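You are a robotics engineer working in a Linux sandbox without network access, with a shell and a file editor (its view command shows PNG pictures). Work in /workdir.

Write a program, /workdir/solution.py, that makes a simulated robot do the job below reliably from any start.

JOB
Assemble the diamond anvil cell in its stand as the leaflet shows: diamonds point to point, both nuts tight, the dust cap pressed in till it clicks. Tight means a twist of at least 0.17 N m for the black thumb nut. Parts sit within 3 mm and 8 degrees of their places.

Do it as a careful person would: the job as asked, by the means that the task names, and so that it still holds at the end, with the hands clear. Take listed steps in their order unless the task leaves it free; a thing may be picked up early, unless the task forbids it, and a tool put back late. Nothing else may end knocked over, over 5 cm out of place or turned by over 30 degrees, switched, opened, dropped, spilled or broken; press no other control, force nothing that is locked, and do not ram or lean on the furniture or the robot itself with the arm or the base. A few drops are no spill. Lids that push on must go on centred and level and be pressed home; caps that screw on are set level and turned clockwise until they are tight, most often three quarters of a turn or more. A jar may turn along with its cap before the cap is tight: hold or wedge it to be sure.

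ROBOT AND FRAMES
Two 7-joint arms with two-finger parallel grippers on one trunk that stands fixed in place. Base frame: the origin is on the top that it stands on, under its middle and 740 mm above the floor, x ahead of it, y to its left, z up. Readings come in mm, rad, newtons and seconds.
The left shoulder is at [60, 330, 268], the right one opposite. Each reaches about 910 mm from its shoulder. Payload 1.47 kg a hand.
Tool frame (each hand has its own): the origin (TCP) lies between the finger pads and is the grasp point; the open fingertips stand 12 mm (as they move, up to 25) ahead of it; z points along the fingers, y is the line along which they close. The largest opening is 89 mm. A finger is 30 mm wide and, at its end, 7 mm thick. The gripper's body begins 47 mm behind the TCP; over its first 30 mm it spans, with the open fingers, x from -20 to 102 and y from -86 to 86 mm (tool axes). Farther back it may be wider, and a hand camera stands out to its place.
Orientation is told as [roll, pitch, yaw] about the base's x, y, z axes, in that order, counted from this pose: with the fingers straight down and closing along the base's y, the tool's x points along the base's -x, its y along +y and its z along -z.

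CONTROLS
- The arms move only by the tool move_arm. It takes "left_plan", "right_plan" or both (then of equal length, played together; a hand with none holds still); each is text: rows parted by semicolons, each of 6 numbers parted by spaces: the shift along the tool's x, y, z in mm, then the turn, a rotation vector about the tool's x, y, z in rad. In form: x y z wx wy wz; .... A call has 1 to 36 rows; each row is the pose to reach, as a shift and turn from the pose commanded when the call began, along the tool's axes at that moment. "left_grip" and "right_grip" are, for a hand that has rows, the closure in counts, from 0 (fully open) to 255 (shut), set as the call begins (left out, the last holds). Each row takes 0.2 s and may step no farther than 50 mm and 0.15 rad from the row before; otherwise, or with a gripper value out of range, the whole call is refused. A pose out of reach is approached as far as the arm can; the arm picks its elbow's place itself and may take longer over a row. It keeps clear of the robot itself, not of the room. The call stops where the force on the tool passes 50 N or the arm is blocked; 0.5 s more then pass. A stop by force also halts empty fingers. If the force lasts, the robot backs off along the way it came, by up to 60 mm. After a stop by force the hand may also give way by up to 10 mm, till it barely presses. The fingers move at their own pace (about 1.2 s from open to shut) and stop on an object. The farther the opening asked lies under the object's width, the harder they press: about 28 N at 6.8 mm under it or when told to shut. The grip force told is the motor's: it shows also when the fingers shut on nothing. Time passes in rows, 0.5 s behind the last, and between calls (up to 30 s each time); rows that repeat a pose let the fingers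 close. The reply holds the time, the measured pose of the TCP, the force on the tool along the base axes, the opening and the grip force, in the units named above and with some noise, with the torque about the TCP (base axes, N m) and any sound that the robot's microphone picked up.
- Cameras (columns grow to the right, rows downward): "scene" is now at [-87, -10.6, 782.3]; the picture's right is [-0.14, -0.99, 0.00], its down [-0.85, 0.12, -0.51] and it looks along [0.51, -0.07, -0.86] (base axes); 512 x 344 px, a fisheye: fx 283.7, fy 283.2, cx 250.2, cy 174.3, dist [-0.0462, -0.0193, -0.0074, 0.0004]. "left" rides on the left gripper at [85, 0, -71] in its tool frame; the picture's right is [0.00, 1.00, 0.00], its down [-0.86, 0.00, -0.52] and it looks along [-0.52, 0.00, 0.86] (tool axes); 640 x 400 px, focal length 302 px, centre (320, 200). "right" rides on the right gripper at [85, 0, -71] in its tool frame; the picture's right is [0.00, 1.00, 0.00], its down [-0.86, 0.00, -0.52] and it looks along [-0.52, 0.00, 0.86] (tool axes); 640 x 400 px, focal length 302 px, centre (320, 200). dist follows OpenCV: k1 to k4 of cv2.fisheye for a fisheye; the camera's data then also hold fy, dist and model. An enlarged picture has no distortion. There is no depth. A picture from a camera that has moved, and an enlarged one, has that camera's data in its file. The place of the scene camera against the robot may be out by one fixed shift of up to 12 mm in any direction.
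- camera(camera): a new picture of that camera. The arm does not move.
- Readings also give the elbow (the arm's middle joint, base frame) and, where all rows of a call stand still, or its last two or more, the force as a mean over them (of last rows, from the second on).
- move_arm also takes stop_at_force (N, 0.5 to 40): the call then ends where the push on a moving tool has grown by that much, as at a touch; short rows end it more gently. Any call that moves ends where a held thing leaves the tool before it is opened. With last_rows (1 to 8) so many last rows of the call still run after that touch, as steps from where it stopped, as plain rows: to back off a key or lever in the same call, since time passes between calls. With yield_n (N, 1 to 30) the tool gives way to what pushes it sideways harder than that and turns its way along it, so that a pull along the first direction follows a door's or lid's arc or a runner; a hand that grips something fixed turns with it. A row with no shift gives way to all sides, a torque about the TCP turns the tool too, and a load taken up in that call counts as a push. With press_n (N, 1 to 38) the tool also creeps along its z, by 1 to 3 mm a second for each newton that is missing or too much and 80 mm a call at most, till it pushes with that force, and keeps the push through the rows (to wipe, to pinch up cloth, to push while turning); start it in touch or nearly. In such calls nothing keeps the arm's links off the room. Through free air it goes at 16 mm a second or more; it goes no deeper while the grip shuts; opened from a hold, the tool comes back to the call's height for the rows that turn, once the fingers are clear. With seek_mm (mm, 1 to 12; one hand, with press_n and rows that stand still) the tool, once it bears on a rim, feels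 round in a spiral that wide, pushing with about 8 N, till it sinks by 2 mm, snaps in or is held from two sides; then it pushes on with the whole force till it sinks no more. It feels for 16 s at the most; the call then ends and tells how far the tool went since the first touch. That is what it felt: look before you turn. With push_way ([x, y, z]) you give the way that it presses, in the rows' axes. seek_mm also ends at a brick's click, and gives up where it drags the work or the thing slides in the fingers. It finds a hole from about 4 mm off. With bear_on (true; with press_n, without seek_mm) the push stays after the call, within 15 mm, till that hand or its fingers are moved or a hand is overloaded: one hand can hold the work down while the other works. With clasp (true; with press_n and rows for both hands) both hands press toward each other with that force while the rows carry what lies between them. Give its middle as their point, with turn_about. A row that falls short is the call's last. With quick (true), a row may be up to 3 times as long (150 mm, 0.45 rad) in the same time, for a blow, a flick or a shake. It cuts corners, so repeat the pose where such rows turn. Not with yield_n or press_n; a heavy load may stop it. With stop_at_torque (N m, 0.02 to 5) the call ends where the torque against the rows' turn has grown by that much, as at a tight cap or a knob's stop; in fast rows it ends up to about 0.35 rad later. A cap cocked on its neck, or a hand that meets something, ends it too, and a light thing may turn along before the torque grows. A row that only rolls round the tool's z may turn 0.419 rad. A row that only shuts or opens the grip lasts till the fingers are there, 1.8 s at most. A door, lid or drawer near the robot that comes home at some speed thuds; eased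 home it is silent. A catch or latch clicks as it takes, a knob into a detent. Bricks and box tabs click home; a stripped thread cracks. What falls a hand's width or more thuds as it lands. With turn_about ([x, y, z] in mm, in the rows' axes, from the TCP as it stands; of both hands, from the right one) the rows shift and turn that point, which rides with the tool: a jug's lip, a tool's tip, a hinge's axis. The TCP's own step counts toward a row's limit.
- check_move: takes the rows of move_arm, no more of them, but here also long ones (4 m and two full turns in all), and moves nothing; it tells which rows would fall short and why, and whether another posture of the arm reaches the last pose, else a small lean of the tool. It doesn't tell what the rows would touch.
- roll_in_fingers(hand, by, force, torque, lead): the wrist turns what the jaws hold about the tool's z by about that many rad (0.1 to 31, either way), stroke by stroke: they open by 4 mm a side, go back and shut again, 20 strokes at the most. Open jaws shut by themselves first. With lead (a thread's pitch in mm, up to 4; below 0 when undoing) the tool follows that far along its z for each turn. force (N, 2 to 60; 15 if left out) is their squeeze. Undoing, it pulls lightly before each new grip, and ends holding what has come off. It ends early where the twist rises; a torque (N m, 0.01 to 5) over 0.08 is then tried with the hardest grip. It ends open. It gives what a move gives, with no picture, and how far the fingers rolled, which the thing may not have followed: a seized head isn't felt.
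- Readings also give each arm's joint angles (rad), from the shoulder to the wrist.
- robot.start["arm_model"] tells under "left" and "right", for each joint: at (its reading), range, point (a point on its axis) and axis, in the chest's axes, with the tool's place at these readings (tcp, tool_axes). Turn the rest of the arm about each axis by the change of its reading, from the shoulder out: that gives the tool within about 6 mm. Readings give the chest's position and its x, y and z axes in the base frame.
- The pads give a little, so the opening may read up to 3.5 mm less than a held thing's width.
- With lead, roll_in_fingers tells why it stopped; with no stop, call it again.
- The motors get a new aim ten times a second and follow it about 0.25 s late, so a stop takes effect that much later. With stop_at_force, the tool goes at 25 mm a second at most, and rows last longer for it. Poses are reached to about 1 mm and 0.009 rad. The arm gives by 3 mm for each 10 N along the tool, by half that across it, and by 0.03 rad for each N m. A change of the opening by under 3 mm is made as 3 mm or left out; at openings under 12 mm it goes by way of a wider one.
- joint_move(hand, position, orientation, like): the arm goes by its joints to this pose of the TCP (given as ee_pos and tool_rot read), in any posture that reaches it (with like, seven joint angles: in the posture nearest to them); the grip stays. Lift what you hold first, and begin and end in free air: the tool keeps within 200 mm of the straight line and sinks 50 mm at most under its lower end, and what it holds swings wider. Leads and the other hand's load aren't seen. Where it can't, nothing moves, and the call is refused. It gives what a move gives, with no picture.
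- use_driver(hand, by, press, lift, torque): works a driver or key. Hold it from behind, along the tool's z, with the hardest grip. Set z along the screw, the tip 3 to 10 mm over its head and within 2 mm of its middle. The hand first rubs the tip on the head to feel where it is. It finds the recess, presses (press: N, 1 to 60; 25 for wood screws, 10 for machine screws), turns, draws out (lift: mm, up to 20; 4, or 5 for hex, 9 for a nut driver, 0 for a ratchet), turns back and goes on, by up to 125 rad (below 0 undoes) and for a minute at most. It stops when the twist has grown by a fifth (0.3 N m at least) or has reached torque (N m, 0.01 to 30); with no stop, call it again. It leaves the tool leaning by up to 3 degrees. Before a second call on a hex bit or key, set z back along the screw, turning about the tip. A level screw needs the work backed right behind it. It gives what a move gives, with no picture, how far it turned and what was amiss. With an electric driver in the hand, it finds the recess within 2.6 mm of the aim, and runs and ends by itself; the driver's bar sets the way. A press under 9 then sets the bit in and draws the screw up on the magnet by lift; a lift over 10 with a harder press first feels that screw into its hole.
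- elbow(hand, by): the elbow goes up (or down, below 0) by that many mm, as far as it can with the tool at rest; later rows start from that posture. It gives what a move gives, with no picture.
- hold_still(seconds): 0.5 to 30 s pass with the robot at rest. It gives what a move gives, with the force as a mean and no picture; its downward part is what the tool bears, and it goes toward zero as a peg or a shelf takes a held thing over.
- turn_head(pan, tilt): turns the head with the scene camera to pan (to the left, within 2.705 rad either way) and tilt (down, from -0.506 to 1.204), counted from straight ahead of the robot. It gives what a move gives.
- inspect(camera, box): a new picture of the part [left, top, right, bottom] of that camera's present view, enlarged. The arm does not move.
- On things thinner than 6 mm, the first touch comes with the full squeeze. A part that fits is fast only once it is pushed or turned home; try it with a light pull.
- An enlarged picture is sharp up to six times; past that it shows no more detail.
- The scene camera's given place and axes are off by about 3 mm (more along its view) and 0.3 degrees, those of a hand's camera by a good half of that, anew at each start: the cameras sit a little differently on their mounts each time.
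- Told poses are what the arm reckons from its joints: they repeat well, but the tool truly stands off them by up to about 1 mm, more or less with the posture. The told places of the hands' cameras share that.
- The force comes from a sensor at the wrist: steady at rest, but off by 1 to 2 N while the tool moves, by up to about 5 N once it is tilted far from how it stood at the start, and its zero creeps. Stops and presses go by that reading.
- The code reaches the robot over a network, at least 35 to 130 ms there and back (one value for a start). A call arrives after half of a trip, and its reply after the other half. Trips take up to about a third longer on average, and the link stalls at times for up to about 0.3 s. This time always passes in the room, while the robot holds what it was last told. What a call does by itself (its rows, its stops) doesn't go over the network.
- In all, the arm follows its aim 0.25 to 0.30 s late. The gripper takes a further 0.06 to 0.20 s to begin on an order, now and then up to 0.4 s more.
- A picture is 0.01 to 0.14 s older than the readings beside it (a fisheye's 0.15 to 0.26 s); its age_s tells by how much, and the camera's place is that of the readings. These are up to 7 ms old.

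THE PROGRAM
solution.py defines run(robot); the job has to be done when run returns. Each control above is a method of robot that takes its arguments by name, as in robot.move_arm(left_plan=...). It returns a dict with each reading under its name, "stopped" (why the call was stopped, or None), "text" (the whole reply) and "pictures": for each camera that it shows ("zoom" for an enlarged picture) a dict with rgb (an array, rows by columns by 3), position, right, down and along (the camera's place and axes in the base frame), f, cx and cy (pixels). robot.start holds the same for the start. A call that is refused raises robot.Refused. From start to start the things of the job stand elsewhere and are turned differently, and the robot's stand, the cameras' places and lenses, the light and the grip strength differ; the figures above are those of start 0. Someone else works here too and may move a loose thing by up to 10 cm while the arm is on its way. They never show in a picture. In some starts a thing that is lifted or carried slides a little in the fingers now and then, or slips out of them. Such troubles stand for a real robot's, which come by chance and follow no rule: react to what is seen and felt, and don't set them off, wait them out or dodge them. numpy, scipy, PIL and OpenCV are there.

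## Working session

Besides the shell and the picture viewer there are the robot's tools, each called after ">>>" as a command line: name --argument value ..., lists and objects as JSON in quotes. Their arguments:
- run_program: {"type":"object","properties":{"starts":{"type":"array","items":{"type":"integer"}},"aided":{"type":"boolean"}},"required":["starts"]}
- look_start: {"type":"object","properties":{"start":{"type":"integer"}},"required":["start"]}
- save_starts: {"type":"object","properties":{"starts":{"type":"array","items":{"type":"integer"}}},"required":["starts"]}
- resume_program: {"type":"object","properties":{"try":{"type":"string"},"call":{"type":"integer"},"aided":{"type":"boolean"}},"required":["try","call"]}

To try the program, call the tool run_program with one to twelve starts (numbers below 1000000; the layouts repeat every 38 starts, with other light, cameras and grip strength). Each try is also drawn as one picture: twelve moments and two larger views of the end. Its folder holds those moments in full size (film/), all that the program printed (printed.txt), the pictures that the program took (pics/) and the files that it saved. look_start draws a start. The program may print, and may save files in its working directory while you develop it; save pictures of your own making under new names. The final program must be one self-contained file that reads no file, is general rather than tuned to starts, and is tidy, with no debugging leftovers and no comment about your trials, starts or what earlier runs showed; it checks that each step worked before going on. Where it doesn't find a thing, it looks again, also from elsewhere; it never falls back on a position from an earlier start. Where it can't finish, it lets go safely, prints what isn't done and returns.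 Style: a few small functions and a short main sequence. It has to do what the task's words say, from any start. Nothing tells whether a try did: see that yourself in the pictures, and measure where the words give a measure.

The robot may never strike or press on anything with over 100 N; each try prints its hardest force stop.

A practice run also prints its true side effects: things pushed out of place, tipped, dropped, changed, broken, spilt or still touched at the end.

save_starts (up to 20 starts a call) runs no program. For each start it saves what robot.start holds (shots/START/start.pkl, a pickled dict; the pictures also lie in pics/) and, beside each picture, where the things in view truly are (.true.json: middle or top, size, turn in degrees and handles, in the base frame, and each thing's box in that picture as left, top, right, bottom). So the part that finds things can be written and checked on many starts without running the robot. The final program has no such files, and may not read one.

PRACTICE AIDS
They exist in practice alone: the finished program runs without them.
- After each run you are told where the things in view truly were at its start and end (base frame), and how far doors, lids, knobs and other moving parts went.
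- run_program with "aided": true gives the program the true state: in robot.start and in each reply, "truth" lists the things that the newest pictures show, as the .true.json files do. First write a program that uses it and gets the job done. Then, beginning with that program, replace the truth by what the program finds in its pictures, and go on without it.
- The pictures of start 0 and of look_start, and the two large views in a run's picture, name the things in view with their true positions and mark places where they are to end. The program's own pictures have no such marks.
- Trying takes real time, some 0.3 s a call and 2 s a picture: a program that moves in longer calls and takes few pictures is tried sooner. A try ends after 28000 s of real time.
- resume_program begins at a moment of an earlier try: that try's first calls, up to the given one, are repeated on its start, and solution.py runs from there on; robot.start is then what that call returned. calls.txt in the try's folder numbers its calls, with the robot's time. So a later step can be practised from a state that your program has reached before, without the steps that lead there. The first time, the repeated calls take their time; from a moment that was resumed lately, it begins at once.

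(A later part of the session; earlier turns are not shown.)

```bash
cd /workdir; ./ev 030_start5 'step 0 STUDDED' 14; W=170 ./ev 030_start5 'step 4 ANVIL' 80 | grep -v -E '^look|^--|^==|None$'
```

```text
== step 0 STUDDED call 125
 ex k15 [366.2 75.2 8.2] -> STUDDED [366.1 75. 7.9] t0 h14 err [ 0.1 -0. -0.1] true t0
 take_hold left cost 1.1 [366.1 75. 36.3] lean [-0. -0.1] yaw -166 hold phi 0 at [ 0. 0. 28.3] w48 direct True 0s
 #136 {'sf': 5} [366.3, 75.1, 36.5]  w 54.1 
 insert left cost -0.1 [ 325.4 -126.6 47.7] lean [-0.2 -0.2] yaw 50 0s
 #140  [355.7, -49.4, 68.8]  w 19.0 {'stopped in row 16 (left hand): the held thing left the tool'}
!! studded platen: the left arm stopped in row 16 (left hand): the held thing left the tool
-- survey STUDDED call 140
 set_down left cost 0.3 [210.1 -72. 28.8] lean [0. 0.] yaw 105 1s
 #144 {'sf': 4} [210.6, -71.7, 101.4]  w 5.4 {'touch'}
look round k16
 ex k17 [ 214 -136 7] -> None
 ex k18 [182 -98 7] -> None
 ex k19 [ 244 -108 7] -> None
 ex k48 [ 290.9 -304. 19. ] -> ANVIL [ 290.7 -303.9 19.5] t180 h-180 err [-0.3 1.1 0.5] true t180
 take_hold right cost -0.5 [ 290.7 -303.9 45. ] lean [0. 0.] yaw -168 hold phi 0 at [ 0. 0. 25.5] w16 direct True 2s
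 #396 {'sf': 5} [291.2, -303.7, 44.6]  w 22.1 
 insert right cost 0.2 [ 325.4 -124.5 86.1] lean [ 0.1 -0.3] yaw -129 0s
 DROP at [ 297.4 -204.4 134.8]
!! diamond anvil: the right arm dropped
 ex k51 [ 282 -252 14] -> ANVIL [ 282.5 -250.4 16.1] t90 h76 err [-0.3 0.6 0.1] true t90
 ex k52 [ 325.1 -125.6 52. ] -> GASKET [ 325.5 -124.7 52.4] t0 h50 err [-0.5 0.3 0.4] true t180
 ex k53 [ 282.5 -250.4 16.1] -> ANVIL [ 282.3 -250.3 16.2] t90 h76 err [-0.4 0.6 0.2] true t90
 take_hold right cost 11.8 [ 280. -260.1 39.7] lean [0. 0.] yaw 76 hold phi 90 at [-10. 0. 23.5] w16 direct False 3s
 #446 {'sf': 5} [280.4, -260.3, 39.3]  w 21.8 
 set_down right cost 6.7 [305.3 42.4 35.2] lean [-32.5 -56.3] yaw 150 2s
 #456 {'sf': 4} [304.5, 42.4, 39.6]  w 15.6 
 #457 {'sf': 3} [305.5, 41.7, 35.7]  w 15.6 {'touch'}
 ex k54 [320.2 33.4 16.7] -> ANVIL [318.2 33.4 16.7] t163 h113 err [-0.9 0.7 -0.3] true t163
 take_hold right cost -0.2 [321.1 26.5 41. ] lean [15.9 6.7] yaw -157 hold phi 0 at [ 0. 0. 25.5] w16 direct True 2s
 #471 {'sf': 5} [321.2, 26.8, 40.9]  w 22.1 
 insert right cost -0.0 [ 325.3 -125.4 86.3] lean [0.2 0.1] yaw -130 0s
 #475  [312.2, -55.9, 106.7]  w 0.0 {'stopped in row 8 (right hand): the held thing left the tool'}
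!! diamond anvil: the right arm stopped in row 8 (right hand): the held thing left the tool
 ex k57 [318 -40 7] -> ANVIL [317.3 -38.8 7.2] t0 h-0 err [-0.7 0.2 0.2] true t0
 ex k58 [ 325.8 -125.7 52. ] -> GASKET [ 325.8 -124.7 52.4] t0 h50 err [-0.2 0.3 0.4] true t180
 ex k59 [317.3 -38.8 7.2] -> ANVIL [317.4 -38.6 7.3] t0 h-0 err [-0.6 0.4 0.3] true t0
 take_hold right cost 28.2 [304.3 -30.4 29.5] lean [ -8. -12.7] yaw -32 hold phi 165 at [-9.3 0. 25.5] w16 direct False 2s
 #516 {'sf': 5} [304.3, -30.6, 29.4]  w 21.8 
 set_down right cost 22.0 [302.9 42.8 37. ] lean [-30. -52.] yaw 150 2s
 #525 {'sf': 4} [302.8, 43.4, 42.0]  w 16.0 
 #526 {'sf': 3} [302.7, 43.2, 37.4]  w 16.0 {'touch'}
 ex k60 [317.8 33.6 16.5] -> ANVIL [315.9 35.4 16.3] t90 h151 err [-1. 0.9 0.3] true t90
 take_hold right cost 10.6 [329.9 27.6 37.6] lean [ 7.3 13.1] yaw 151 hold phi 75 at [-10. 0. 24.8] w16 direct False 4s
 #540 {'sf': 5} [329.8, 27.6, 37.8]  w 21.8 
 set_down right cost 2.1 [318.4 45.6 36.5] lean [-42.4 -42.4] yaw 135 2s
 #547 {'sf': 4} [318.4, 46.1, 41.7]  w 15.6 
 #548 {'sf': 3} [318.3, 45.7, 37.1]  w 15.6 {'touch'}
 ex k61 [329.8 34. 16.1] -> ANVIL [330.8 33.8 16.9] t163 h136 err [-1.4 0. -0. ] true t163
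 take_hold right cost -0.4 [336.3 28.5 41.3] lean [12.1 12.4] yaw -164 hold phi 0 at [ 0. 0. 25.5] w16 direct True 2s
 #563 {'sf': 5} [336.3, 28.3, 41.1]  w 21.8 
 insert right cost 0.0 [ 325.7 -125.7 86.3] lean [0.2 0.1] yaw -130 0s
 #567  [324.3, -34.7, 93.8]  w 0.0 {'stopped in row 7 (right hand): the held thing left the tool'}
!! diamond anvil: the right arm stopped in row 7 (right hand): the held thing left the tool
 ex k64 [248 -82 7] -> ANVIL [248.1 -82.4 6.9] t0 h0 err [-0.9 0.6 -0.1] true t0
 ex k65 [ 325.3 -125.5 52. ] -> GASKET [ 325.6 -124.8 52.4] t180 h178 err [-0.4 0.2 0.4] true t180
 ex k66 [248.1 -82.4 6.9] -> ANVIL [248.3 -82.5 7. ] t0 h-0 err [-0.7 0.5 0. ] true t0
 take_hold right cost 30.5 [254.9 -72.5 32.5] lean [-0. 0.] yaw -124 hold phi 180 at [-12. 0. 25.5] w16 direct False 3s
 #608 {'sf': 5} [255.2, -72.5, 32.1]  w 22.4 
 set_down right cost 36.1 [256.9 -56. 31.5] lean [-4.3 2.5] yaw -120 2s
 #613 {'sf': 4} [256.8, -56.1, 36.2]  w 16.0 
 #614 {'sf': 3} [257.5, -55.8, 31.4]  w 16.0 {'touch'}
 ex k67 [250.7 -67.8 7.5] -> ANVIL [250.4 -68.2 7.5] t0 h-0 err [-0.6 -0.2 0.5] true t0
 take_hold right cost 28.0 [260.3 -56.2 29.7] lean [-11.6 9.5] yaw -129 hold phi 165 at [-9.3 0. 25.5] w16 direct False 3s
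 #625 {'sf': 5} [260.4, -56.6, 30.1]  w 21.8 
 set_down right cost 22.7 [296.6 44.9 36.9] lean [-30. -52.] yaw 150 1s
 #632 {'sf': 4} [295.7, 45.0, 42.0]  w 15.6 
 #633 {'sf': 3} [295.8, 45.1, 37.8]  w 15.6 {'touch'}
 ex k68 [311.3 36.2 17.2] -> ANVIL [310. 38.3 16.3] t90 h150 err [-0.8 0.8 0.3] true t90
 take_hold left cost 10.5 [323.9 30.2 37.7] lean [ 7.5 13. ] yaw 150 hold phi 75 at [-10. 0. 24.8] w16 direct False 4s
 #647 {'sf': 5} [324.1, 29.9, 37.6]  w 22.1 
 set_down left cost 2.5 [312.4 22.4 36.8] lean [ 42.4 -42.4] yaw -135 2s
 #654 {'sf': 4} [312.4, 22.7, 41.6]  w 15.6 
```

```bash
cd /workdir && wc -l src/* && cat src/a_head.py src/e_arm.py src/f_ground.py
```

```text
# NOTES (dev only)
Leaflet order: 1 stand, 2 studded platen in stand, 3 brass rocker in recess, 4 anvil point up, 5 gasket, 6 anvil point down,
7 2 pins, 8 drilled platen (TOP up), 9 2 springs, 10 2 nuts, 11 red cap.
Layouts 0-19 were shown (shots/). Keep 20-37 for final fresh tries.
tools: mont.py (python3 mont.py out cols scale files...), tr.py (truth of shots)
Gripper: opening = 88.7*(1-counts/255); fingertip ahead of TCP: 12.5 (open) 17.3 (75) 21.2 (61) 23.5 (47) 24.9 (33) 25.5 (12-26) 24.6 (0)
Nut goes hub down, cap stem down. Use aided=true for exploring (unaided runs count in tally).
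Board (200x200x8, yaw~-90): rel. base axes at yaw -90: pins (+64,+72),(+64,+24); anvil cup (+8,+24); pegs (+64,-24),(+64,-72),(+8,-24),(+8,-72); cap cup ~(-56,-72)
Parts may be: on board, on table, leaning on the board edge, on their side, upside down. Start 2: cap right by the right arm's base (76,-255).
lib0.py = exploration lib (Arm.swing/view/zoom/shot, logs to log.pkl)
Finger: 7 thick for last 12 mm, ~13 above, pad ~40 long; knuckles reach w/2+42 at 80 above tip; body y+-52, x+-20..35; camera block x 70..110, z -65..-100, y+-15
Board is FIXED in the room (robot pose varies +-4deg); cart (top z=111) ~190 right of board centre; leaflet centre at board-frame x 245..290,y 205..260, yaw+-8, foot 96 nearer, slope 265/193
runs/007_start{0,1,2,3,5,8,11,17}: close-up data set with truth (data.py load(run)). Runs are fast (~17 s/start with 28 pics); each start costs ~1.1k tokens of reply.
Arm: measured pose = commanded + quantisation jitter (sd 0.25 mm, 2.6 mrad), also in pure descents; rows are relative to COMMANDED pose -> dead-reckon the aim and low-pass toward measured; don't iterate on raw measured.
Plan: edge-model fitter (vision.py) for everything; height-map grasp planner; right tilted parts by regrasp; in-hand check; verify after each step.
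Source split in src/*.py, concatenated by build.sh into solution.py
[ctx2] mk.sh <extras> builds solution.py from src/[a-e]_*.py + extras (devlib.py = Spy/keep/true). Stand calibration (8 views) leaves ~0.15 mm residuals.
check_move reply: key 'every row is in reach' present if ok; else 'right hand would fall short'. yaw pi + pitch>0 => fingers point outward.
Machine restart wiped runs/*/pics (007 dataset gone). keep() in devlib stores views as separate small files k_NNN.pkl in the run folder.
  119 src/a_head.py
   88 src/b_solid.py
   76 src/c_models.py
  289 src/d_vision.py
  197 src/e_arm.py
   69 src/f_ground.py
  124 src/g_bench.py
  170 src/h_survey.py
  185 src/i_hands.py
  110 src/j_main.py
 1427 total
"""Assemble the diamond anvil cell in its loading stand, in the leaflet's order.

Every thing is found by fitting a model of its edges to pictures from the hand cameras.
Lengths are in mm, angles in rad; a pose is a 4 x 4 matrix in the base frame.
"""
import copy
import re
from collections import namedtuple
from functools import lru_cache
from itertools import islice, product

import cv2
import numpy as np
from scipy import ndimage
from scipy.spatial.transform import Rotation

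PI = np.pi
UP = np.array([0.0, 0.0, 1.0])
SIDES, CORNERS = (1, -1), ((1, 1), (1, -1), (-1, 1), (-1, -1))
inv, norm = np.linalg.inv, np.linalg.norm


class Trouble(Exception):
    """A step did not work out as planned."""


# ---------------------------------------------------------------- geometry

def pose(at=(0, 0, 0), turn=(0, 0, 0)):
    """The pose with this origin and this rotation vector."""
    T = np.eye(4)
    T[:3, :3] = Rotation.from_rotvec(turn).as_matrix()
    T[:3, 3] = at
    return T


def spin(angle):
    return pose(turn=(0, 0, angle))


def shifted(T, by):
    return pose(by) @ T


def moved_to(T, at):
    return shifted(T, np.asarray(at) - T[:3, 3])


def along(T, by):
    return T @ pose((0, 0, by))


def apply(T, points):
    return np.asarray(points) @ T[:3, :3].T + T[:3, 3]


def rotvec(T):
    return Rotation.from_matrix(T[:3, :3]).as_rotvec()


def unit(v):
    return v / np.maximum(np.linalg.norm(v, axis=-1, keepdims=True), 1e-9)


def wrap(angle, period=2 * PI):
    return (angle + period / 2) % period - period / 2


def heading(v):
    return np.arctan2(v[1], v[0])


def tilt(T):
    return np.arccos(np.clip(T[2, 2], -1, 1))


def apart(a, b):
    """Level distance between two points."""
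    return np.hypot(a[0] - b[0], a[1] - b[1])


def between(A, B):
    """How far two poses are apart, with a turn counted as the way that it moves a point 150 mm off."""
    return norm((A - B)[:3, 3]) + 150 * norm(rotvec(inv(A) @ B))


def leaning(angle, toward):
    """The rotation that leans the z axis by an angle toward a heading."""
    return pose(turn=angle * np.array([-np.sin(toward), np.cos(toward), 0]))


def leanings(angles, spacing):
    """Rotations that spread the z axis evenly over the cones of these angles."""
    return [leaning(a, h) for a in angles
            for h in np.linspace(0, 2 * PI, max(1, round(2 * PI * np.sin(a) / spacing)), endpoint=False)]


def grid(centre, half, cell):
    """Points on the level plane through centre; rows run along x, columns along y."""
    n = round(half / cell)
    return np.moveaxis(np.mgrid[-n:n + 1, -n:n + 1, :1][..., 0], 0, -1) * cell + centre


def disc(radius):
    return (np.hypot(*np.mgrid[-radius:radius + 1, -radius:radius + 1]) < radius + 0.5).astype(np.uint8)


def peaks(values, points, count, spacing):
    """The highest values on a grid of points, with their points, some way apart."""
    found = []
    for _ in range(count):
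        at = np.unravel_index(values.argmax(), values.shape)
        found.append((values[at], points[at]))
        values = np.where(norm((points - points[at])[..., :2], axis=-1) < spacing, -np.inf, values)
    return found


FLIP = pose(turn=(0, PI, 0))



# ---------------------------------------------------------------- the arms

LENS = np.array([85.0, 0, -71])
WIDE_OPEN = 88.7
UPPER_ARM, FOREARM, FOREARM_CRANK, HAND_LENGTH, WRIST_OFFSET = 297.7, 351.2, 0.2225, 247, 76
TRUNK_SLANT = (-0.17, 0)
Posture = namedtuple("Posture", "wrist elbow bend easy_yaw")


def tool(at, yaw, pitch=0):
    """A pose of the tool with its fingers down; a positive pitch swings the camera's side up."""
    return pose(at) @ spin(yaw) @ pose(turn=(0, pitch, 0)) @ FLIP


def viewpoint(point, distance, yaw, slant, pitch=0):
    """The tool's pose from which its camera sees a point at a slant from the fingers' direction."""
    T = tool((0, 0, 0), yaw, pitch)
    return moved_to(T, point - apply(T, LENS + distance * np.array([-np.sin(slant), 0, np.cos(slant)])))


def lean_and_yaw(T):
    """A tool's rotation as a turn about the vertical, followed by a lean (a level rotation vector)."""
    upright = T @ FLIP
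    lean = leaning(tilt(upright), heading(upright[:3, 2]))
    return rotvec(lean), heading((inv(lean) @ upright)[:3, 0])


def tip(opening):
    """How far the fingertips stand ahead of the TCP."""
    return np.interp(opening, (0, 12, 26, 33, 47, 61, 75, 89), (24.6, 25.5, 25.5, 24.9, 23.5, 21.2, 17.3, 12.5))


def fingers(opening):
    """Blocks in the tool's frame: two fingertips, two fingers, then their links."""
    return [(0, s * (opening + thick) / 2, wide / 2, thick / 2, tip(opening) - back, tip(opening) - front)
            for wide, thick, front, back in ((30, 7, 0, 12), (30, 13, 11, 42), (32, 26, 42, 62), (38, 40, 62, 90))
            for s in SIDES]


class Arm:
    def __init__(self, robot, name):
        self.robot, self.name = robot, name
        self.side = 1 if name == "left" else -1
        self.shoulder = np.array([60, 330 * self.side, 268])
        self.mount, self.white, self.load, self.heard_click = np.eye(4), None, None, False
        self.way_back = []
        self.read(robot.start)
        self.lens = View(robot.start["pictures"][name], self)
        self.lens.told = inv(self.pose) @ self.lens.told

    def read(self, reply):
        self.reply = reply
        turn = Rotation.from_euler("xyz", reply[self.name + "_tool_rot"]).as_rotvec()
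        self.aim = self.pose = pose(reply[self.name + "_ee_pos"], turn) @ FLIP
        self.opening = reply[self.name + "_gripper_width"]
        self.winding = self.side * reply[self.name + "_joint angles"][6]
        self.load = self.load if self.opening > 3 else None
        self.heard_click |= "snap" in (reply.get("heard") or "")
        return reply

    @property
    def held(self):
        """What the hand holds, in the base frame: one thing or none."""
        return [Thing(self.load.solid, self.pose @ self.load.pose)] if self.load else []

    @property
    def stride(self):
        return 20 if self.load else 40

    def outward(self, point):
        """The yaw that turns the camera's side away from the shoulder, with the hand over this point."""
        return heading(point - self.shoulder) + PI

    def posture(self, T):
        """The arm with its elbow at the highest: also the wrist's bend, and the yaw in the middle of its range."""
        back = self.shoulder - along(T, -HAND_LENGTH)[:3, 3]
        for _ in range(4):
            aside = unit(back - back @ T[:3, 2] * T[:3, 2])
            wrist = along(T, -HAND_LENGTH)[:3, 3] + WRIST_OFFSET * aside
            span, inward = norm(self.shoulder - wrist), unit(self.shoulder - wrist)
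            rise = np.arccos(min(1, (span ** 2 + FOREARM ** 2 - UPPER_ARM ** 2) / (2 * span * FOREARM)))
            to_elbow, back = (np.cos(a) * inward + np.sin(a) * unit(UP - inward[2] * inward) for a in (rise, rise + FOREARM_CRANK))
        easy_yaw = heading(apply(pose(turn=-lean_and_yaw(T)[0]), -aside)) + PI
        return Posture(wrist, wrist + FOREARM * to_elbow, np.arctan2(back @ aside, -back @ T[:3, 2]), easy_yaw)

    def rows(self, poses):
        rows, last = [], np.zeros(3)
        for T in poses:
            step = inv(self.aim) @ T
            last = min((rotvec(step) + 2 * PI * k * unit(rotvec(step)) for k in (0, 1, -1)), key=lambda v: norm(v - last))
            rows.append(" ".join(f"{v:.4f}" for v in (*step[:3, 3], *last)))
        return {self.name + "_plan": "; ".join(rows)}

    def play(self, poses, opening=None, **options):
        """One call of move_arm. The aim is kept by reckoning, since the pose that is read jitters about it."""
        if opening is not None:
            options[self.name + "_grip"] = round(255 * (1 - min(opening / WIDE_OPEN, 1)))
        trust = max(0.3, 1 - 60 / (60 + norm(poses[-1][:3, 3] - self.aim[:3, 3])))
        reply = self.read(self.robot.move_arm(**self.rows(poses), **options))
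        off = inv(poses[-1]) @ self.pose
        if not reply["stopped"] and "press_n" not in options and norm(off[:3, 3]) < 2.5 and norm(rotvec(off)) < 0.03:
            self.aim = poses[-1] @ pose(trust * off[:3, 3], trust * rotvec(off))
        return reply

    def path(self, goals, stride, turn=0.13):
        """Poses that lead through the goals in short steps, with the wrist kept inside its range."""
        (lean, yaw), at, poses = lean_and_yaw(self.aim), self.aim[:3, 3], []
        yaw += 2 * PI * round((self.winding + self.posture(self.aim).easy_yaw - yaw) / (2 * PI))
        for goal in goals:
            (new_lean, new_yaw), to = lean_and_yaw(goal), goal[:3, 3]
            new_yaw += 2 * PI * round((self.posture(goal).easy_yaw - new_yaw) / (2 * PI))
            n = int(max(norm(to - at) / stride, np.hypot(norm(new_lean - lean), new_yaw - yaw) / turn) + 0.999)
            poses += [pose(at + k * (to - at), lean + k * (new_lean - lean)) @ spin(yaw + k * (new_yaw - yaw)) @ FLIP
                      for k in np.arange(1, n + 1) / n]
            at, lean, yaw = to, new_lean, new_yaw
        return poses or [self.aim]

    def margins(self, T):
        """How far a pose is from the ends of the joints and from the trunk: 0 at a limit, 1 well inside it."""
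        wrist, elbow, bend, easy_yaw = self.posture(T)
        from_trunk = min(apart(p, np.multiply(TRUNK_SLANT, p[2])) for p in np.linspace(elbow, wrist, 5))
        return np.array([(3 - abs(wrap(lean_and_yaw(T)[1] - easy_yaw))) / 0.3, (bend - 0.2) / 0.25, (from_trunk - 125) / 50,
                         (apart(wrist, self.shoulder) - 115) / 40, (apart(wrist, self.shoulder * (1, -1, 1)) - 170) / 40,
                         (640 - norm(wrist - self.shoulder)) / 40])

    def strain(self, T):
        """A cost for leaning the hand and for nearing the arm's limits."""
        margins = self.margins(T)
        return (PI - tilt(T)) ** 2 - 0.03 * margins[0] + 5 * np.maximum(1 - margins, 0).sum() if margins.min() > 0 else np.inf

    def can(self, *goals):
        """Whether the arm gets through these poses with its elbow up, leaving out one row on the way at most."""
        poses = self.path(goals, 40)
        if min(self.margins(T).min() for T in poses) < min(0, self.margins(self.aim).min()) - 0.1:
            return False
        self.raise_elbow()
        poses = poses[::-1 - len(poses) // 36][::-1]
        short = re.search(r"fall short: rows? (\d+)(,)?", self.robot.check_move(**self.rows(poses))["text"])
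        return not short or not short[2] and int(short[1]) < len(poses) - 1

    def sag(self):
        return self.posture(self.pose).elbow[2] - self.reply[self.name + "_elbow"][2]

    def raise_elbow(self):
        if self.sag() > 12:
            self.reply = self.robot.elbow(hand=self.name, by=300)

    def follow(self, poses, opening=None):
        """Play poses, a few at a time while the hand leans, cutting a corner that the arm cannot reach into.

        Tells what hindered the arm, if anything did.
        """
        size, cuts = 36 if all(T[2, 2] < -0.85 for T in poses) else 6, 0
        while poses:
            batch, poses = poses[:size], poses[size:]
            self.raise_elbow()
            if self.play(batch, opening)["stopped"]:
                return self.reply["stopped"]
            if between(self.pose, batch[-1]) > 10:
                cuts, ahead = cuts + 1, batch[np.argmin([between(self.pose, T) for T in batch]):] + poses
                poses = self.path(ahead[min(cuts, len(ahead) - 1):], 45, 0.14)
            if cuts > 3 or self.sag() > 150:
                return "fell short"

    def go(self, *goals, stride=None, opening=None):
        """Move through free air. Where the arm does not get through, it goes back the way it came."""
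        poses = [self.aim, *self.path(goals, stride or self.stride)]
        hindrance = self.follow(poses[1:] + poses[-1:] * 2, opening)
        if hindrance == "fell short":
            reached = np.argmin([between(self.pose, T) for T in poses])
            self.follow(self.path(poses[reached::-1] + (self.way_back if reached < 8 else []), 45, 0.14))
            self.way_back = []
        if hindrance:
            raise Trouble(f"the {self.name} arm {hindrance}")

    def feel(self, goal, force, stride=4):
        """Go toward a pose till something pushes back. Tells whether something did."""
        stop = self.play(self.path([goal], stride, 0.05)[:36], stop_at_force=force)["stopped"]
        if stop and ("left the tool" in stop or "blocked" in stop):
            raise Trouble(f"the {self.name} arm {stop}")
        return bool(stop)

    def grip(self, opening):
        self.play([self.aim], opening)

    def view(self, centre=None, half=None):
        """A picture from the hand's camera: the whole, or an enlarged part that spans half to each side of a point."""
        if centre is None:
            picture = self.robot.camera(camera=self.name)["pictures"][self.name]
        else:
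            ball = apply(inv(self.pose), centre) + half * np.r_[np.eye(3), -np.eye(3)] @ self.lens.camera[:3, :3].T
            pixels = np.clip(self.lens.project(ball), 0, self.lens.rgb.shape[1::-1])
            box = [int(v) for v in (*pixels.min(0), *pixels.max(0))]
            picture = self.robot.inspect(camera=self.name, box=box)["pictures"]["zoom"]
        return View(picture, self).without([Thing(Solid(blocks=fingers(self.opening)[:6]), self.pose)], 0)


# ---------------------------------------------------------------- room for the hand

TOUCH = 30


def skin(blocks, spacing):
    """Points on the faces of blocks."""
    points = []
    for x, y, dx, dy, foot, top in blocks:
        spans = (x - dx, x + dx), (y - dy, y + dy), (foot, top)
        p = np.stack(np.meshgrid(*[np.linspace(a, b, int((b - a) / spacing) + 2) for a, b in spans]), -1)
        points.append(p[~ndimage.binary_erosion(np.ones(p.shape[:3]))])
    return np.concatenate(points)


@lru_cache(None)
def hand_points(opening):
    """Points on the fingers, and points on the rest of the gripper, its camera and the wrist."""
    blocks = fingers(opening) + [(8, 0, 28, 52, -125, -47), (72, 0, 38, 18, -100, -47)]
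    wrist = [circle(0, 0, z, 38 if z > -150 else 50)[:, 0] for z in range(-80, -320, -14)]
    return skin(blocks[:4], 3.5), np.concatenate([skin(blocks[4:], 12), *wrist])


class Ground:
    """The heights of some things on a map with cells of 1 mm, also grown sideways by a few margins."""
    CORNER, SIZE = np.array([-250, -850]), np.array([1100, 1600])

    def __init__(self, things):
        heights = np.zeros(self.SIZE, np.float32)
        for piece in sorted([p for thing in things for p in thing.pieces()], key=lambda p: p[:, 2].max()):
            cv2.fillConvexPoly(heights, cv2.convexHull(np.int32(self.cells(piece)[::-1]).T), piece[:, 2].max())
        self.maps = {margin: cv2.dilate(heights, disc(margin)) for margin in (0, 1, 3, 5, 14)}

    def cells(self, points):
        return tuple(np.clip((points[..., k] - self.CORNER[k] + 0.5).astype(int), 0, self.SIZE[k] - 1) for k in (0, 1))

    def height(self, points, margin=0):
        return self.maps[margin][self.cells(points)]

    def gap(self, points, margin):
        return (points[..., 2] - self.height(points, margin)).min()

    def crowding(self, T, opening):
        """A cost: 0 where the hand has plenty of room, about TOUCH where it might graze something."""
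        tips, rest = (apply(T, points) for points in hand_points(round(opening)))
        if self.gap(tips, 0) < -12 or self.gap(rest, 3) < 0:
            return np.inf
        wishes = (tips, 1, 1, 2, TOUCH), (tips, 3, 2, 2, 1.5), (rest, 5, 4, 10, TOUCH), (rest, 14, 15, 10, 1.5)
        return sum(weight * np.tanh(max(0, wish - self.gap(points, margin)) / scale)
                   for points, margin, wish, scale, weight in wishes)

    def free_spots(self, near, room):
        """Level places with about this much room round them, and their costs."""
        points = grid((290, -80, 0), 330, 2)
        points[..., 2] = heights = self.height(points)
        level = (self.height(points, 3) == heights) & ((heights == 0) | (abs(heights - 8) < 0.1))
        cost = np.maximum(room - 2 * ndimage.distance_transform_edt(level), 0) ** 2 / 60
        cost += norm(points - near, axis=-1) / 300 + TOUCH * (abs(points[..., :2] - (280, -90)) > (130, 230)).any(-1)
        return [(-value, point) for value, point in peaks(-cost, points, 8, 70)]

    def drape(self, views, picture):
        """A grid of points just over the ground, and the mean there of a picture that is made from each view."""
        points = grid((280, -110, 0), 420, 2)
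        points[..., 2] = ndimage.grey_opening(self.height(points), 11) + 7
        total = sum(view.covers(points) * view.sample(view.project(points), np.float32(picture(view))) for view in views)
        mean = total / (sum(view.covers(points) for view in views) + 1) / (1 + ((points[..., 0] - 280) / 280) ** 6)
        return points, ndimage.gaussian_filter(mean, 2)
```

```bash
cd /workdir && cat src/g_bench.py src/h_survey.py
```

```text
# ---------------------------------------------------------------- the bench

PARKED = {"left": tool((330, 330, 280), PI), "right": tool((330, -500, 320), PI)}
LOOKOUTS = {"left": [tool((400, 110, 300), PI, 0.2), tool((290, 60, 300), PI), tool((260, 10, 300), PI / 2)],
            "right": [tool((420, -260, 300), PI, 0.2), tool((290, -240, 300), PI), tool((260, -170, 300), -PI / 2)]}
SMALL_PART, TALLEST_PART, TALLEST_THING = 24, 96, 320
Option = namedtuple("Option", "cost arm pose detail")


def alike(A, B, closeness=1):
    return (norm((A - B)[:3], axis=0) < closeness * np.array([0.63, 0.63, 0.245, 40])).all()


class Bench:
    """Both arms, and what is known about the things in front of them."""

    def __init__(self, robot):
        self.arms = [Arm(robot, name) for name in ("left", "right")]
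        self.unparked, self.surveys, self.lost = set(self.arms), 0, True
        self.boards, self.scenery, self.loose, self.done, self.fastened = [], [], [], [], []
        self.stand = self.ground = self.step = None
        self.first_views, self.failed_grasps, self.examined = [], [], []

    @property
    def seat(self):
        return self.stand @ self.step.pose

    @property
    def cell(self):
        return [Thing(STAND, self.stand)] + [Thing(step.solid, self.stand @ step.pose) for step in self.done]

    def remap(self):
        self.ground = Ground(self.boards + self.scenery + self.cell + self.loose)

    def add(self, part=None):
        self.loose += [part] if part else []
        self.remap()

    def use(self, arm):
        """Park every arm but this one."""
        for other in [a for a in self.arms if a in self.unparked and a is not arm]:
            other.go(*self.route(other, PARKED[other.name]))
            other.way_back = []
        self.unparked = {arm}

    def clearances(self, arm, poses):
        """The least heights of the tool at these poses. A part is carried low, so that it cannot fall far."""
        points = np.concatenate([*hand_points(round(arm.opening)), *(arm.load.pieces() if arm.load else hand_points(20))])
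        swept = np.array([apply(T, points) - T[2, 3] * UP for T in poses])
        heights, unknown = self.ground.height(swept, 14), SMALL_PART if arm.load and not self.lost else TALLEST_PART
        return (np.maximum(heights * (heights < TALLEST_THING), unknown) - swept[..., 2]).max(1) + 14

    def route(self, arm, goal):
        """Up, out from between the arms' bases, across and down to a goal, over everything on the way."""
        def way_out(T):
            T = shifted(T, max(0, 125 - apart(T[:3, 3], arm.shoulder)) * unit((T[:3, 3] - arm.shoulder) * (1, 1, 0)))
            return T, shifted(T, (max(0, 260 - T[0, 3]) * (between(arm.aim, goal) > 150), 0, 0))

        if self.ground is None:
            return [goal]
        poses = [way_out(arm.aim)[0], *arm.path([way_out(arm.aim)[1], *way_out(goal)[::-1]], arm.stride)]
        levels = ndimage.maximum_filter1d(self.clearances(arm, poses), 3)
        levels = np.minimum(np.maximum.accumulate(levels), np.maximum.accumulate(levels[::-1])[::-1])
        levels = levels if arm.load else np.maximum(levels, [T[2, 3] for T in poses])
        return [moved_to(T, (*T[:2, 3], level)) for T, level in zip(poses, levels)] + [goal]

    def travel(self, arm, goal, opening=None):
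        self.use(arm)
        route = self.route(arm, goal)
        arm.go(*route, opening=opening)
        arm.way_back = route[-2:len(route) // 3:-1]

    def options(self, arms, T, opening, cost=0, detail=None):
        """What it costs each of these arms to take a pose."""
        cost += self.ground.crowding(T, opening) if T[2, 2] < -0.19 else np.inf
        return [Option(cost + arm.strain(T) + 10 * (arm is not arms[0]), arm, T, detail) for arm in arms if cost < np.inf]

    def choose(self, options, limit=1.7 * TOUCH):
        """The cheapest option that its arm can reach. Ones close to an option that it cannot reach come last."""
        options, missed = sorted((o for o in options if o.cost < limit), key=lambda o: o.cost), []
        for closeness, option in product((1, 0.25), options):
            if len(missed) < 200 and not any(o.arm is option.arm and alike(o.pose, option.pose, closeness) for o in missed):
                self.use(option.arm)
                if option.arm.can(*self.route(option.arm, shifted(option.pose, 30 * UP)), option.pose):
                    return option
                missed.append(option)
        raise Trouble("there is no room for the hand")

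    def nearest_arms(self, point):
        return sorted(self.arms, key=lambda arm: apart(arm.shoulder, point) - 60 * (arm in self.unparked))

    def viewpoints(self, arms, point, earlier):
        """Options for a free sight of a point, at a good angle to an earlier view."""
        for arm, swing, (slant, pitch), distance in product(arms, np.arange(-2.4, 2.5, 0.4),
                                                            ((0.5, 0), (0.3, -0.3), (0.25, -0.5)), (240, 300)):
            T = viewpoint(point, distance, arm.outward(point) + swing + 0.2 * np.sin(self.surveys), slant, pitch)
            sight = unit(apply(T, LENS) - point)
            hidden = self.ground.gap(point + np.outer(np.arange(14, 200, 2), sight), 1) < 0
            angles = [np.arccos(min(1, sight @ unit(view.camera[:3, 3] - point))) for view in earlier]
            cost = 3 * hidden - pitch + distance / 60 + 6 * sum(abs(a - 0.72) for a in angles) + 10 * (arm is not arms[0])
            yield from self.options([arm], T, WIDE_OPEN, cost + 0.4 * abs(abs(swing) - 0.8))

    def look(self, point, half):
        """Two enlarged views of a point, from different sides."""
        views, arms = [], self.nearest_arms(point)
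        for _ in range(2):
            option = self.choose(self.viewpoints(arms, point, views))
            self.travel(option.arm, option.pose, WIDE_OPEN)
            views.append(option.arm.view(point, half))
            views[-1].blockers = [thing for thing in self.boards + self.cell + self.loose if apart(thing.at, point) < 150]
        return views

    def look_round(self):
        """Views of the whole bench, each time from somewhat other places."""
        views, phase = [], 2.4 * self.surveys
        change = pose((25 * np.cos(phase) - 25, 50 * np.sin(phase), 0), (0, 0, 0.4 * np.sin(2 * phase)))
        self.surveys += 1
        for arm in self.arms:
            for T in LOOKOUTS[arm.name]:
                self.travel(arm, T @ change, WIDE_OPEN)
                views.append(arm.view())
        return views


# ---------------------------------------------------------------- finding things

def find_stand(bench, views):
    match = find_level(STAND, [view.without(bench.boards, 0) for view in views], (290, -60), 230, PI / 2)
    if match.share < 0.5:
        raise Trouble("the stand is not in sight")
    turned_round = bench.stand is not None and match.pose[:3, 0] @ bench.stand[:3, 0] < 0
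    bench.stand = match.pose @ spin(PI * turned_round)


def calibrate(bench, arm):
    centre, views = bench.stand[:3, 3] + 25 * UP, []
    for swing, distance, slant in ((-2.6, 210, 0.3), (-1.75, 320, 0.55), (-0.9, 210, 0.5), (0, 320, 0.25),
                                   (0.9, 210, 0.3), (1.75, 320, 0.55), (2.6, 210, 0.5)):
        bench.travel(arm, viewpoint(centre, distance, arm.outward(centre) + swing, slant))
        views.append(arm.view(centre, 62))
    bench.stand = fit_mount(arm, views, bench.stand)


def find_furniture(bench, views):
    """The two boards, and the things round the bench that the hands must keep off."""
    found = bench.cell

    def add(solid, centre, reach, swing):
        match = find_level(solid, [view.without(found, 0) for view in views], centre[:2], reach, swing)
        found.append(Thing(solid, match.pose))
        return [found[-1]] if match.share > 0.35 else []

    boards = add(ANVIL_BOARD, (300, -270), 150, 0.3) + add(PLATEN_BOARD, (300, 100), 160, 0.4)
    if len(boards) < 2:
        raise Trouble("the boards are not in sight")
    basket = add(BASKET, apply(boards[0].pose, (170, 610, 0)), 70, 0.4)
    leaflet = [Thing(LEAFLET, rim.pose) for rim in add(LEAFLET_RIM, apply(boards[0].pose, (175, 230, 0)), 70, 0.3)]
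    bench.boards, bench.scenery = boards, [*basket, *leaflet, Thing(CART, boards[0].pose), Thing(ROBOT, pose())]


def table_colour(bench, views):
    plans = [view.without(bench.boards + bench.scenery + bench.cell).plan(np.array([250, -50, 0.0]), 160, 4) for view in views]
    return np.median(np.concatenate([colours[seen] for colours, seen in plans]), 0)


def follow_stand(bench, views):
    """Bring the stand's pose up to date, by its guides or by the uppermost platen in it."""
    mark = ([Thing(GUIDES, pose())] + [step for step in bench.done if step.solid in PLATENS])[-1]
    guess = shifted(bench.stand, -bench.stand[2, 3] * UP) @ mark.pose
    match = best(fit(mark.solid, views, guess, slack, (5, 5, 0.02, 1e-5, 1e-5, 0.1)) for slack in (1, 3))
    if match.share < 0.5:
        raise Trouble("the stand is not where it was")
    bench.stand = match.pose @ inv(mark.pose)
    bench.remap()


def examine(bench, solids, point, expected=None):
    """Look closely for a part of one of these kinds that is not known yet."""
    half, reach = (28, 9) if KINDS[solids[0]].colours else (62, 15)
    views = bench.look(point, half)
    matches = [find_part(solid, views, point, reach) for solid in solids]
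    perch = np.array([*point[:2], bench.ground.height(point, 5) + 7])
    if 6 < perch[2] - point[2] < 30 and not any(convincing(match, views) for match in matches):
        matches += [find_part(solid, views, perch, reach) for solid in solids if solid is not PIN]
    if expected is not None:
        matches.append(fit(solids[0], views, expected, 1))
    matches += [fit(solid, views, best(matches).pose, 1) for solid in solids if solid in PLATENS]
    match = best(m for m in matches if convincing(m, views))
    if match and not any(t.solid is match.solid and norm(t.at - match.pose[:3, 3]) < 6 for t in bench.loose + bench.cell):
        return Thing(match.solid, match.pose)


def blobs(bench, views, colours):
    """Small patches of these colours, plainest first."""
    points, share = bench.ground.drape(views, lambda view: blots(view, bench.boards + bench.cell, colours)
                                       * (0.4 + 0.6 * view.without(bench.scenery).clear))
    ring = ndimage.percentile_filter(share, 80, footprint=disc(11) - np.pad(disc(10), 1))
    return [point for value, point in peaks(ndimage.gaussian_filter(share - 0.9 * ring, 2), points, 12, 20) if value > 0.08]


def strays(bench, views, size):
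    """Patches of about this size whose edges were not there at first, then ones that the ground does not explain."""
    known = bench.loose + bench.cell[1:] + bench.scenery
    (points, now), (_, before) = (bench.ground.drape([view.without(known, 1) for view in seen], texture)
                                  for seen in (views, bench.first_views))
    steps = ndimage.morphological_gradient(bench.ground.height(points), 7) > 0
    for usual, count in (before, 3), (steps * 1.0, 6):
        odd = ndimage.gaussian_filter(np.maximum(now - ndimage.grey_dilation(usual, 3), 0), size / 8)
        yield [point for value, point in peaks(odd, points, count, 20 + size / 2) if value > 2.4 / size]


def hunches(bench, views, solid):
    """Points at which a part may lie, likeliest first."""
    new, odd = strays(bench, views, 24 if KINDS[solid].colours else 60)
    views = [view.without(bench.loose + [t for t in bench.cell if not t.solid.blocks]) for view in views]
    if solid is PIN:
        yield from [*new, *apply(bench.boards[0].pose, [(*holder, 12) for holder in PIN_HOLDERS]), *odd]
    elif solid in PLATENS:
        hidden = bench.scenery + bench.cell
        for _ in range(6):
            views = [view.without(hidden) for view in views]
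            T = search(DRILLED, views, attitudes(DRILLED), np.array([280.0, 60, 4]), 240, [-4, 0, 4], 2.5)[0]
            hidden = [Thing(DRILLED, T)]
            yield from [T[:3, 3], *new]
    else:
        coloured = blobs(bench, views, KINDS[solid].colours)
        yield from coloured[:2] + new + coloured[2:] + odd


def take_stock(bench, views):
    """Look for every part that is still needed and whose place is not known."""
    def missing(solid):
        return sum(s.solid is solid for s in STEPS) > sum(t.solid is solid for t in bench.done + bench.loose)

    def untried(point):
        known = [part.at for part in bench.loose]
        known += [at for when, kinds, at in bench.examined if kinds == family and bench.surveys - when < 2]
        return all(norm(point - at) > 13 for at in known)

    small = CAP, ROCKER, GASKET, SPRING, NUT, ANVIL
    if bench.loose + bench.done and missing(bench.step.solid):
        bench.add(examine(bench, [bench.step.solid], bench.seat[:3, 3] + 4 * UP, bench.seat))
    for family in PLATENS, (PIN,), small:
        for solid in filter(missing, family):
            for point in islice(filter(untried, hunches(bench, views, solid)), 5):
                part = examine(bench, family, point)
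                bench.examined += [] if part else [(bench.surveys, family, point)]
                bench.add(part)
                if not missing(solid):
                    break


def doubt_cell(bench):
    """Untick the parts that stand free in the open cell, so that they are looked at again."""
    covered = any(apart(part.at, bench.stand[:3, 3]) < 40 for part in bench.loose) or DRILLED in [s.solid for s in bench.done]
    if not covered and any(part.solid is bench.step.solid for part in bench.loose):
        for step in [s for s in STEPS[1:5] if s in bench.done][-1:] + [s for s in bench.done if s.solid is PIN]:
            bench.done.remove(step)
            bench.add(Thing(step.solid, bench.stand @ step.pose))


def survey(bench):
    empty_hands(bench)
    views = bench.look_round()
    find_stand(bench, views)
    if not bench.boards:
        for arm in reversed(bench.arms):
            calibrate(bench, arm)
        find_furniture(bench, views)
        bench.first_views = views
        for arm in bench.arms:
            arm.white = table_colour(bench, [view for view in views if view.arm is arm])
    bench.remap()
    take_stock(bench, views)
    doubt_cell(bench)
    bench.lost = False


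def next_part(bench):
    """The loose part that suits the present step best, freshly seen from near by."""
    def effort(part):
        upended = 0 if part.solid in EITHER_WAY_UP else tilt(part.pose @ bench.step.pose)
        return apart(part.at, bench.seat[:3, 3]) > 60, round(upended / 0.2), apart(part.at, bench.seat[:3, 3])

    part = min((part for part in bench.loose if part.solid is bench.step.solid), key=effort, default=None)
    if part:
        bench.loose.remove(part)
        bench.remap()
        part = examine(bench, [part.solid], part.at, part.pose)
    if not part:
        raise Trouble("it is not in sight")
    return part
```

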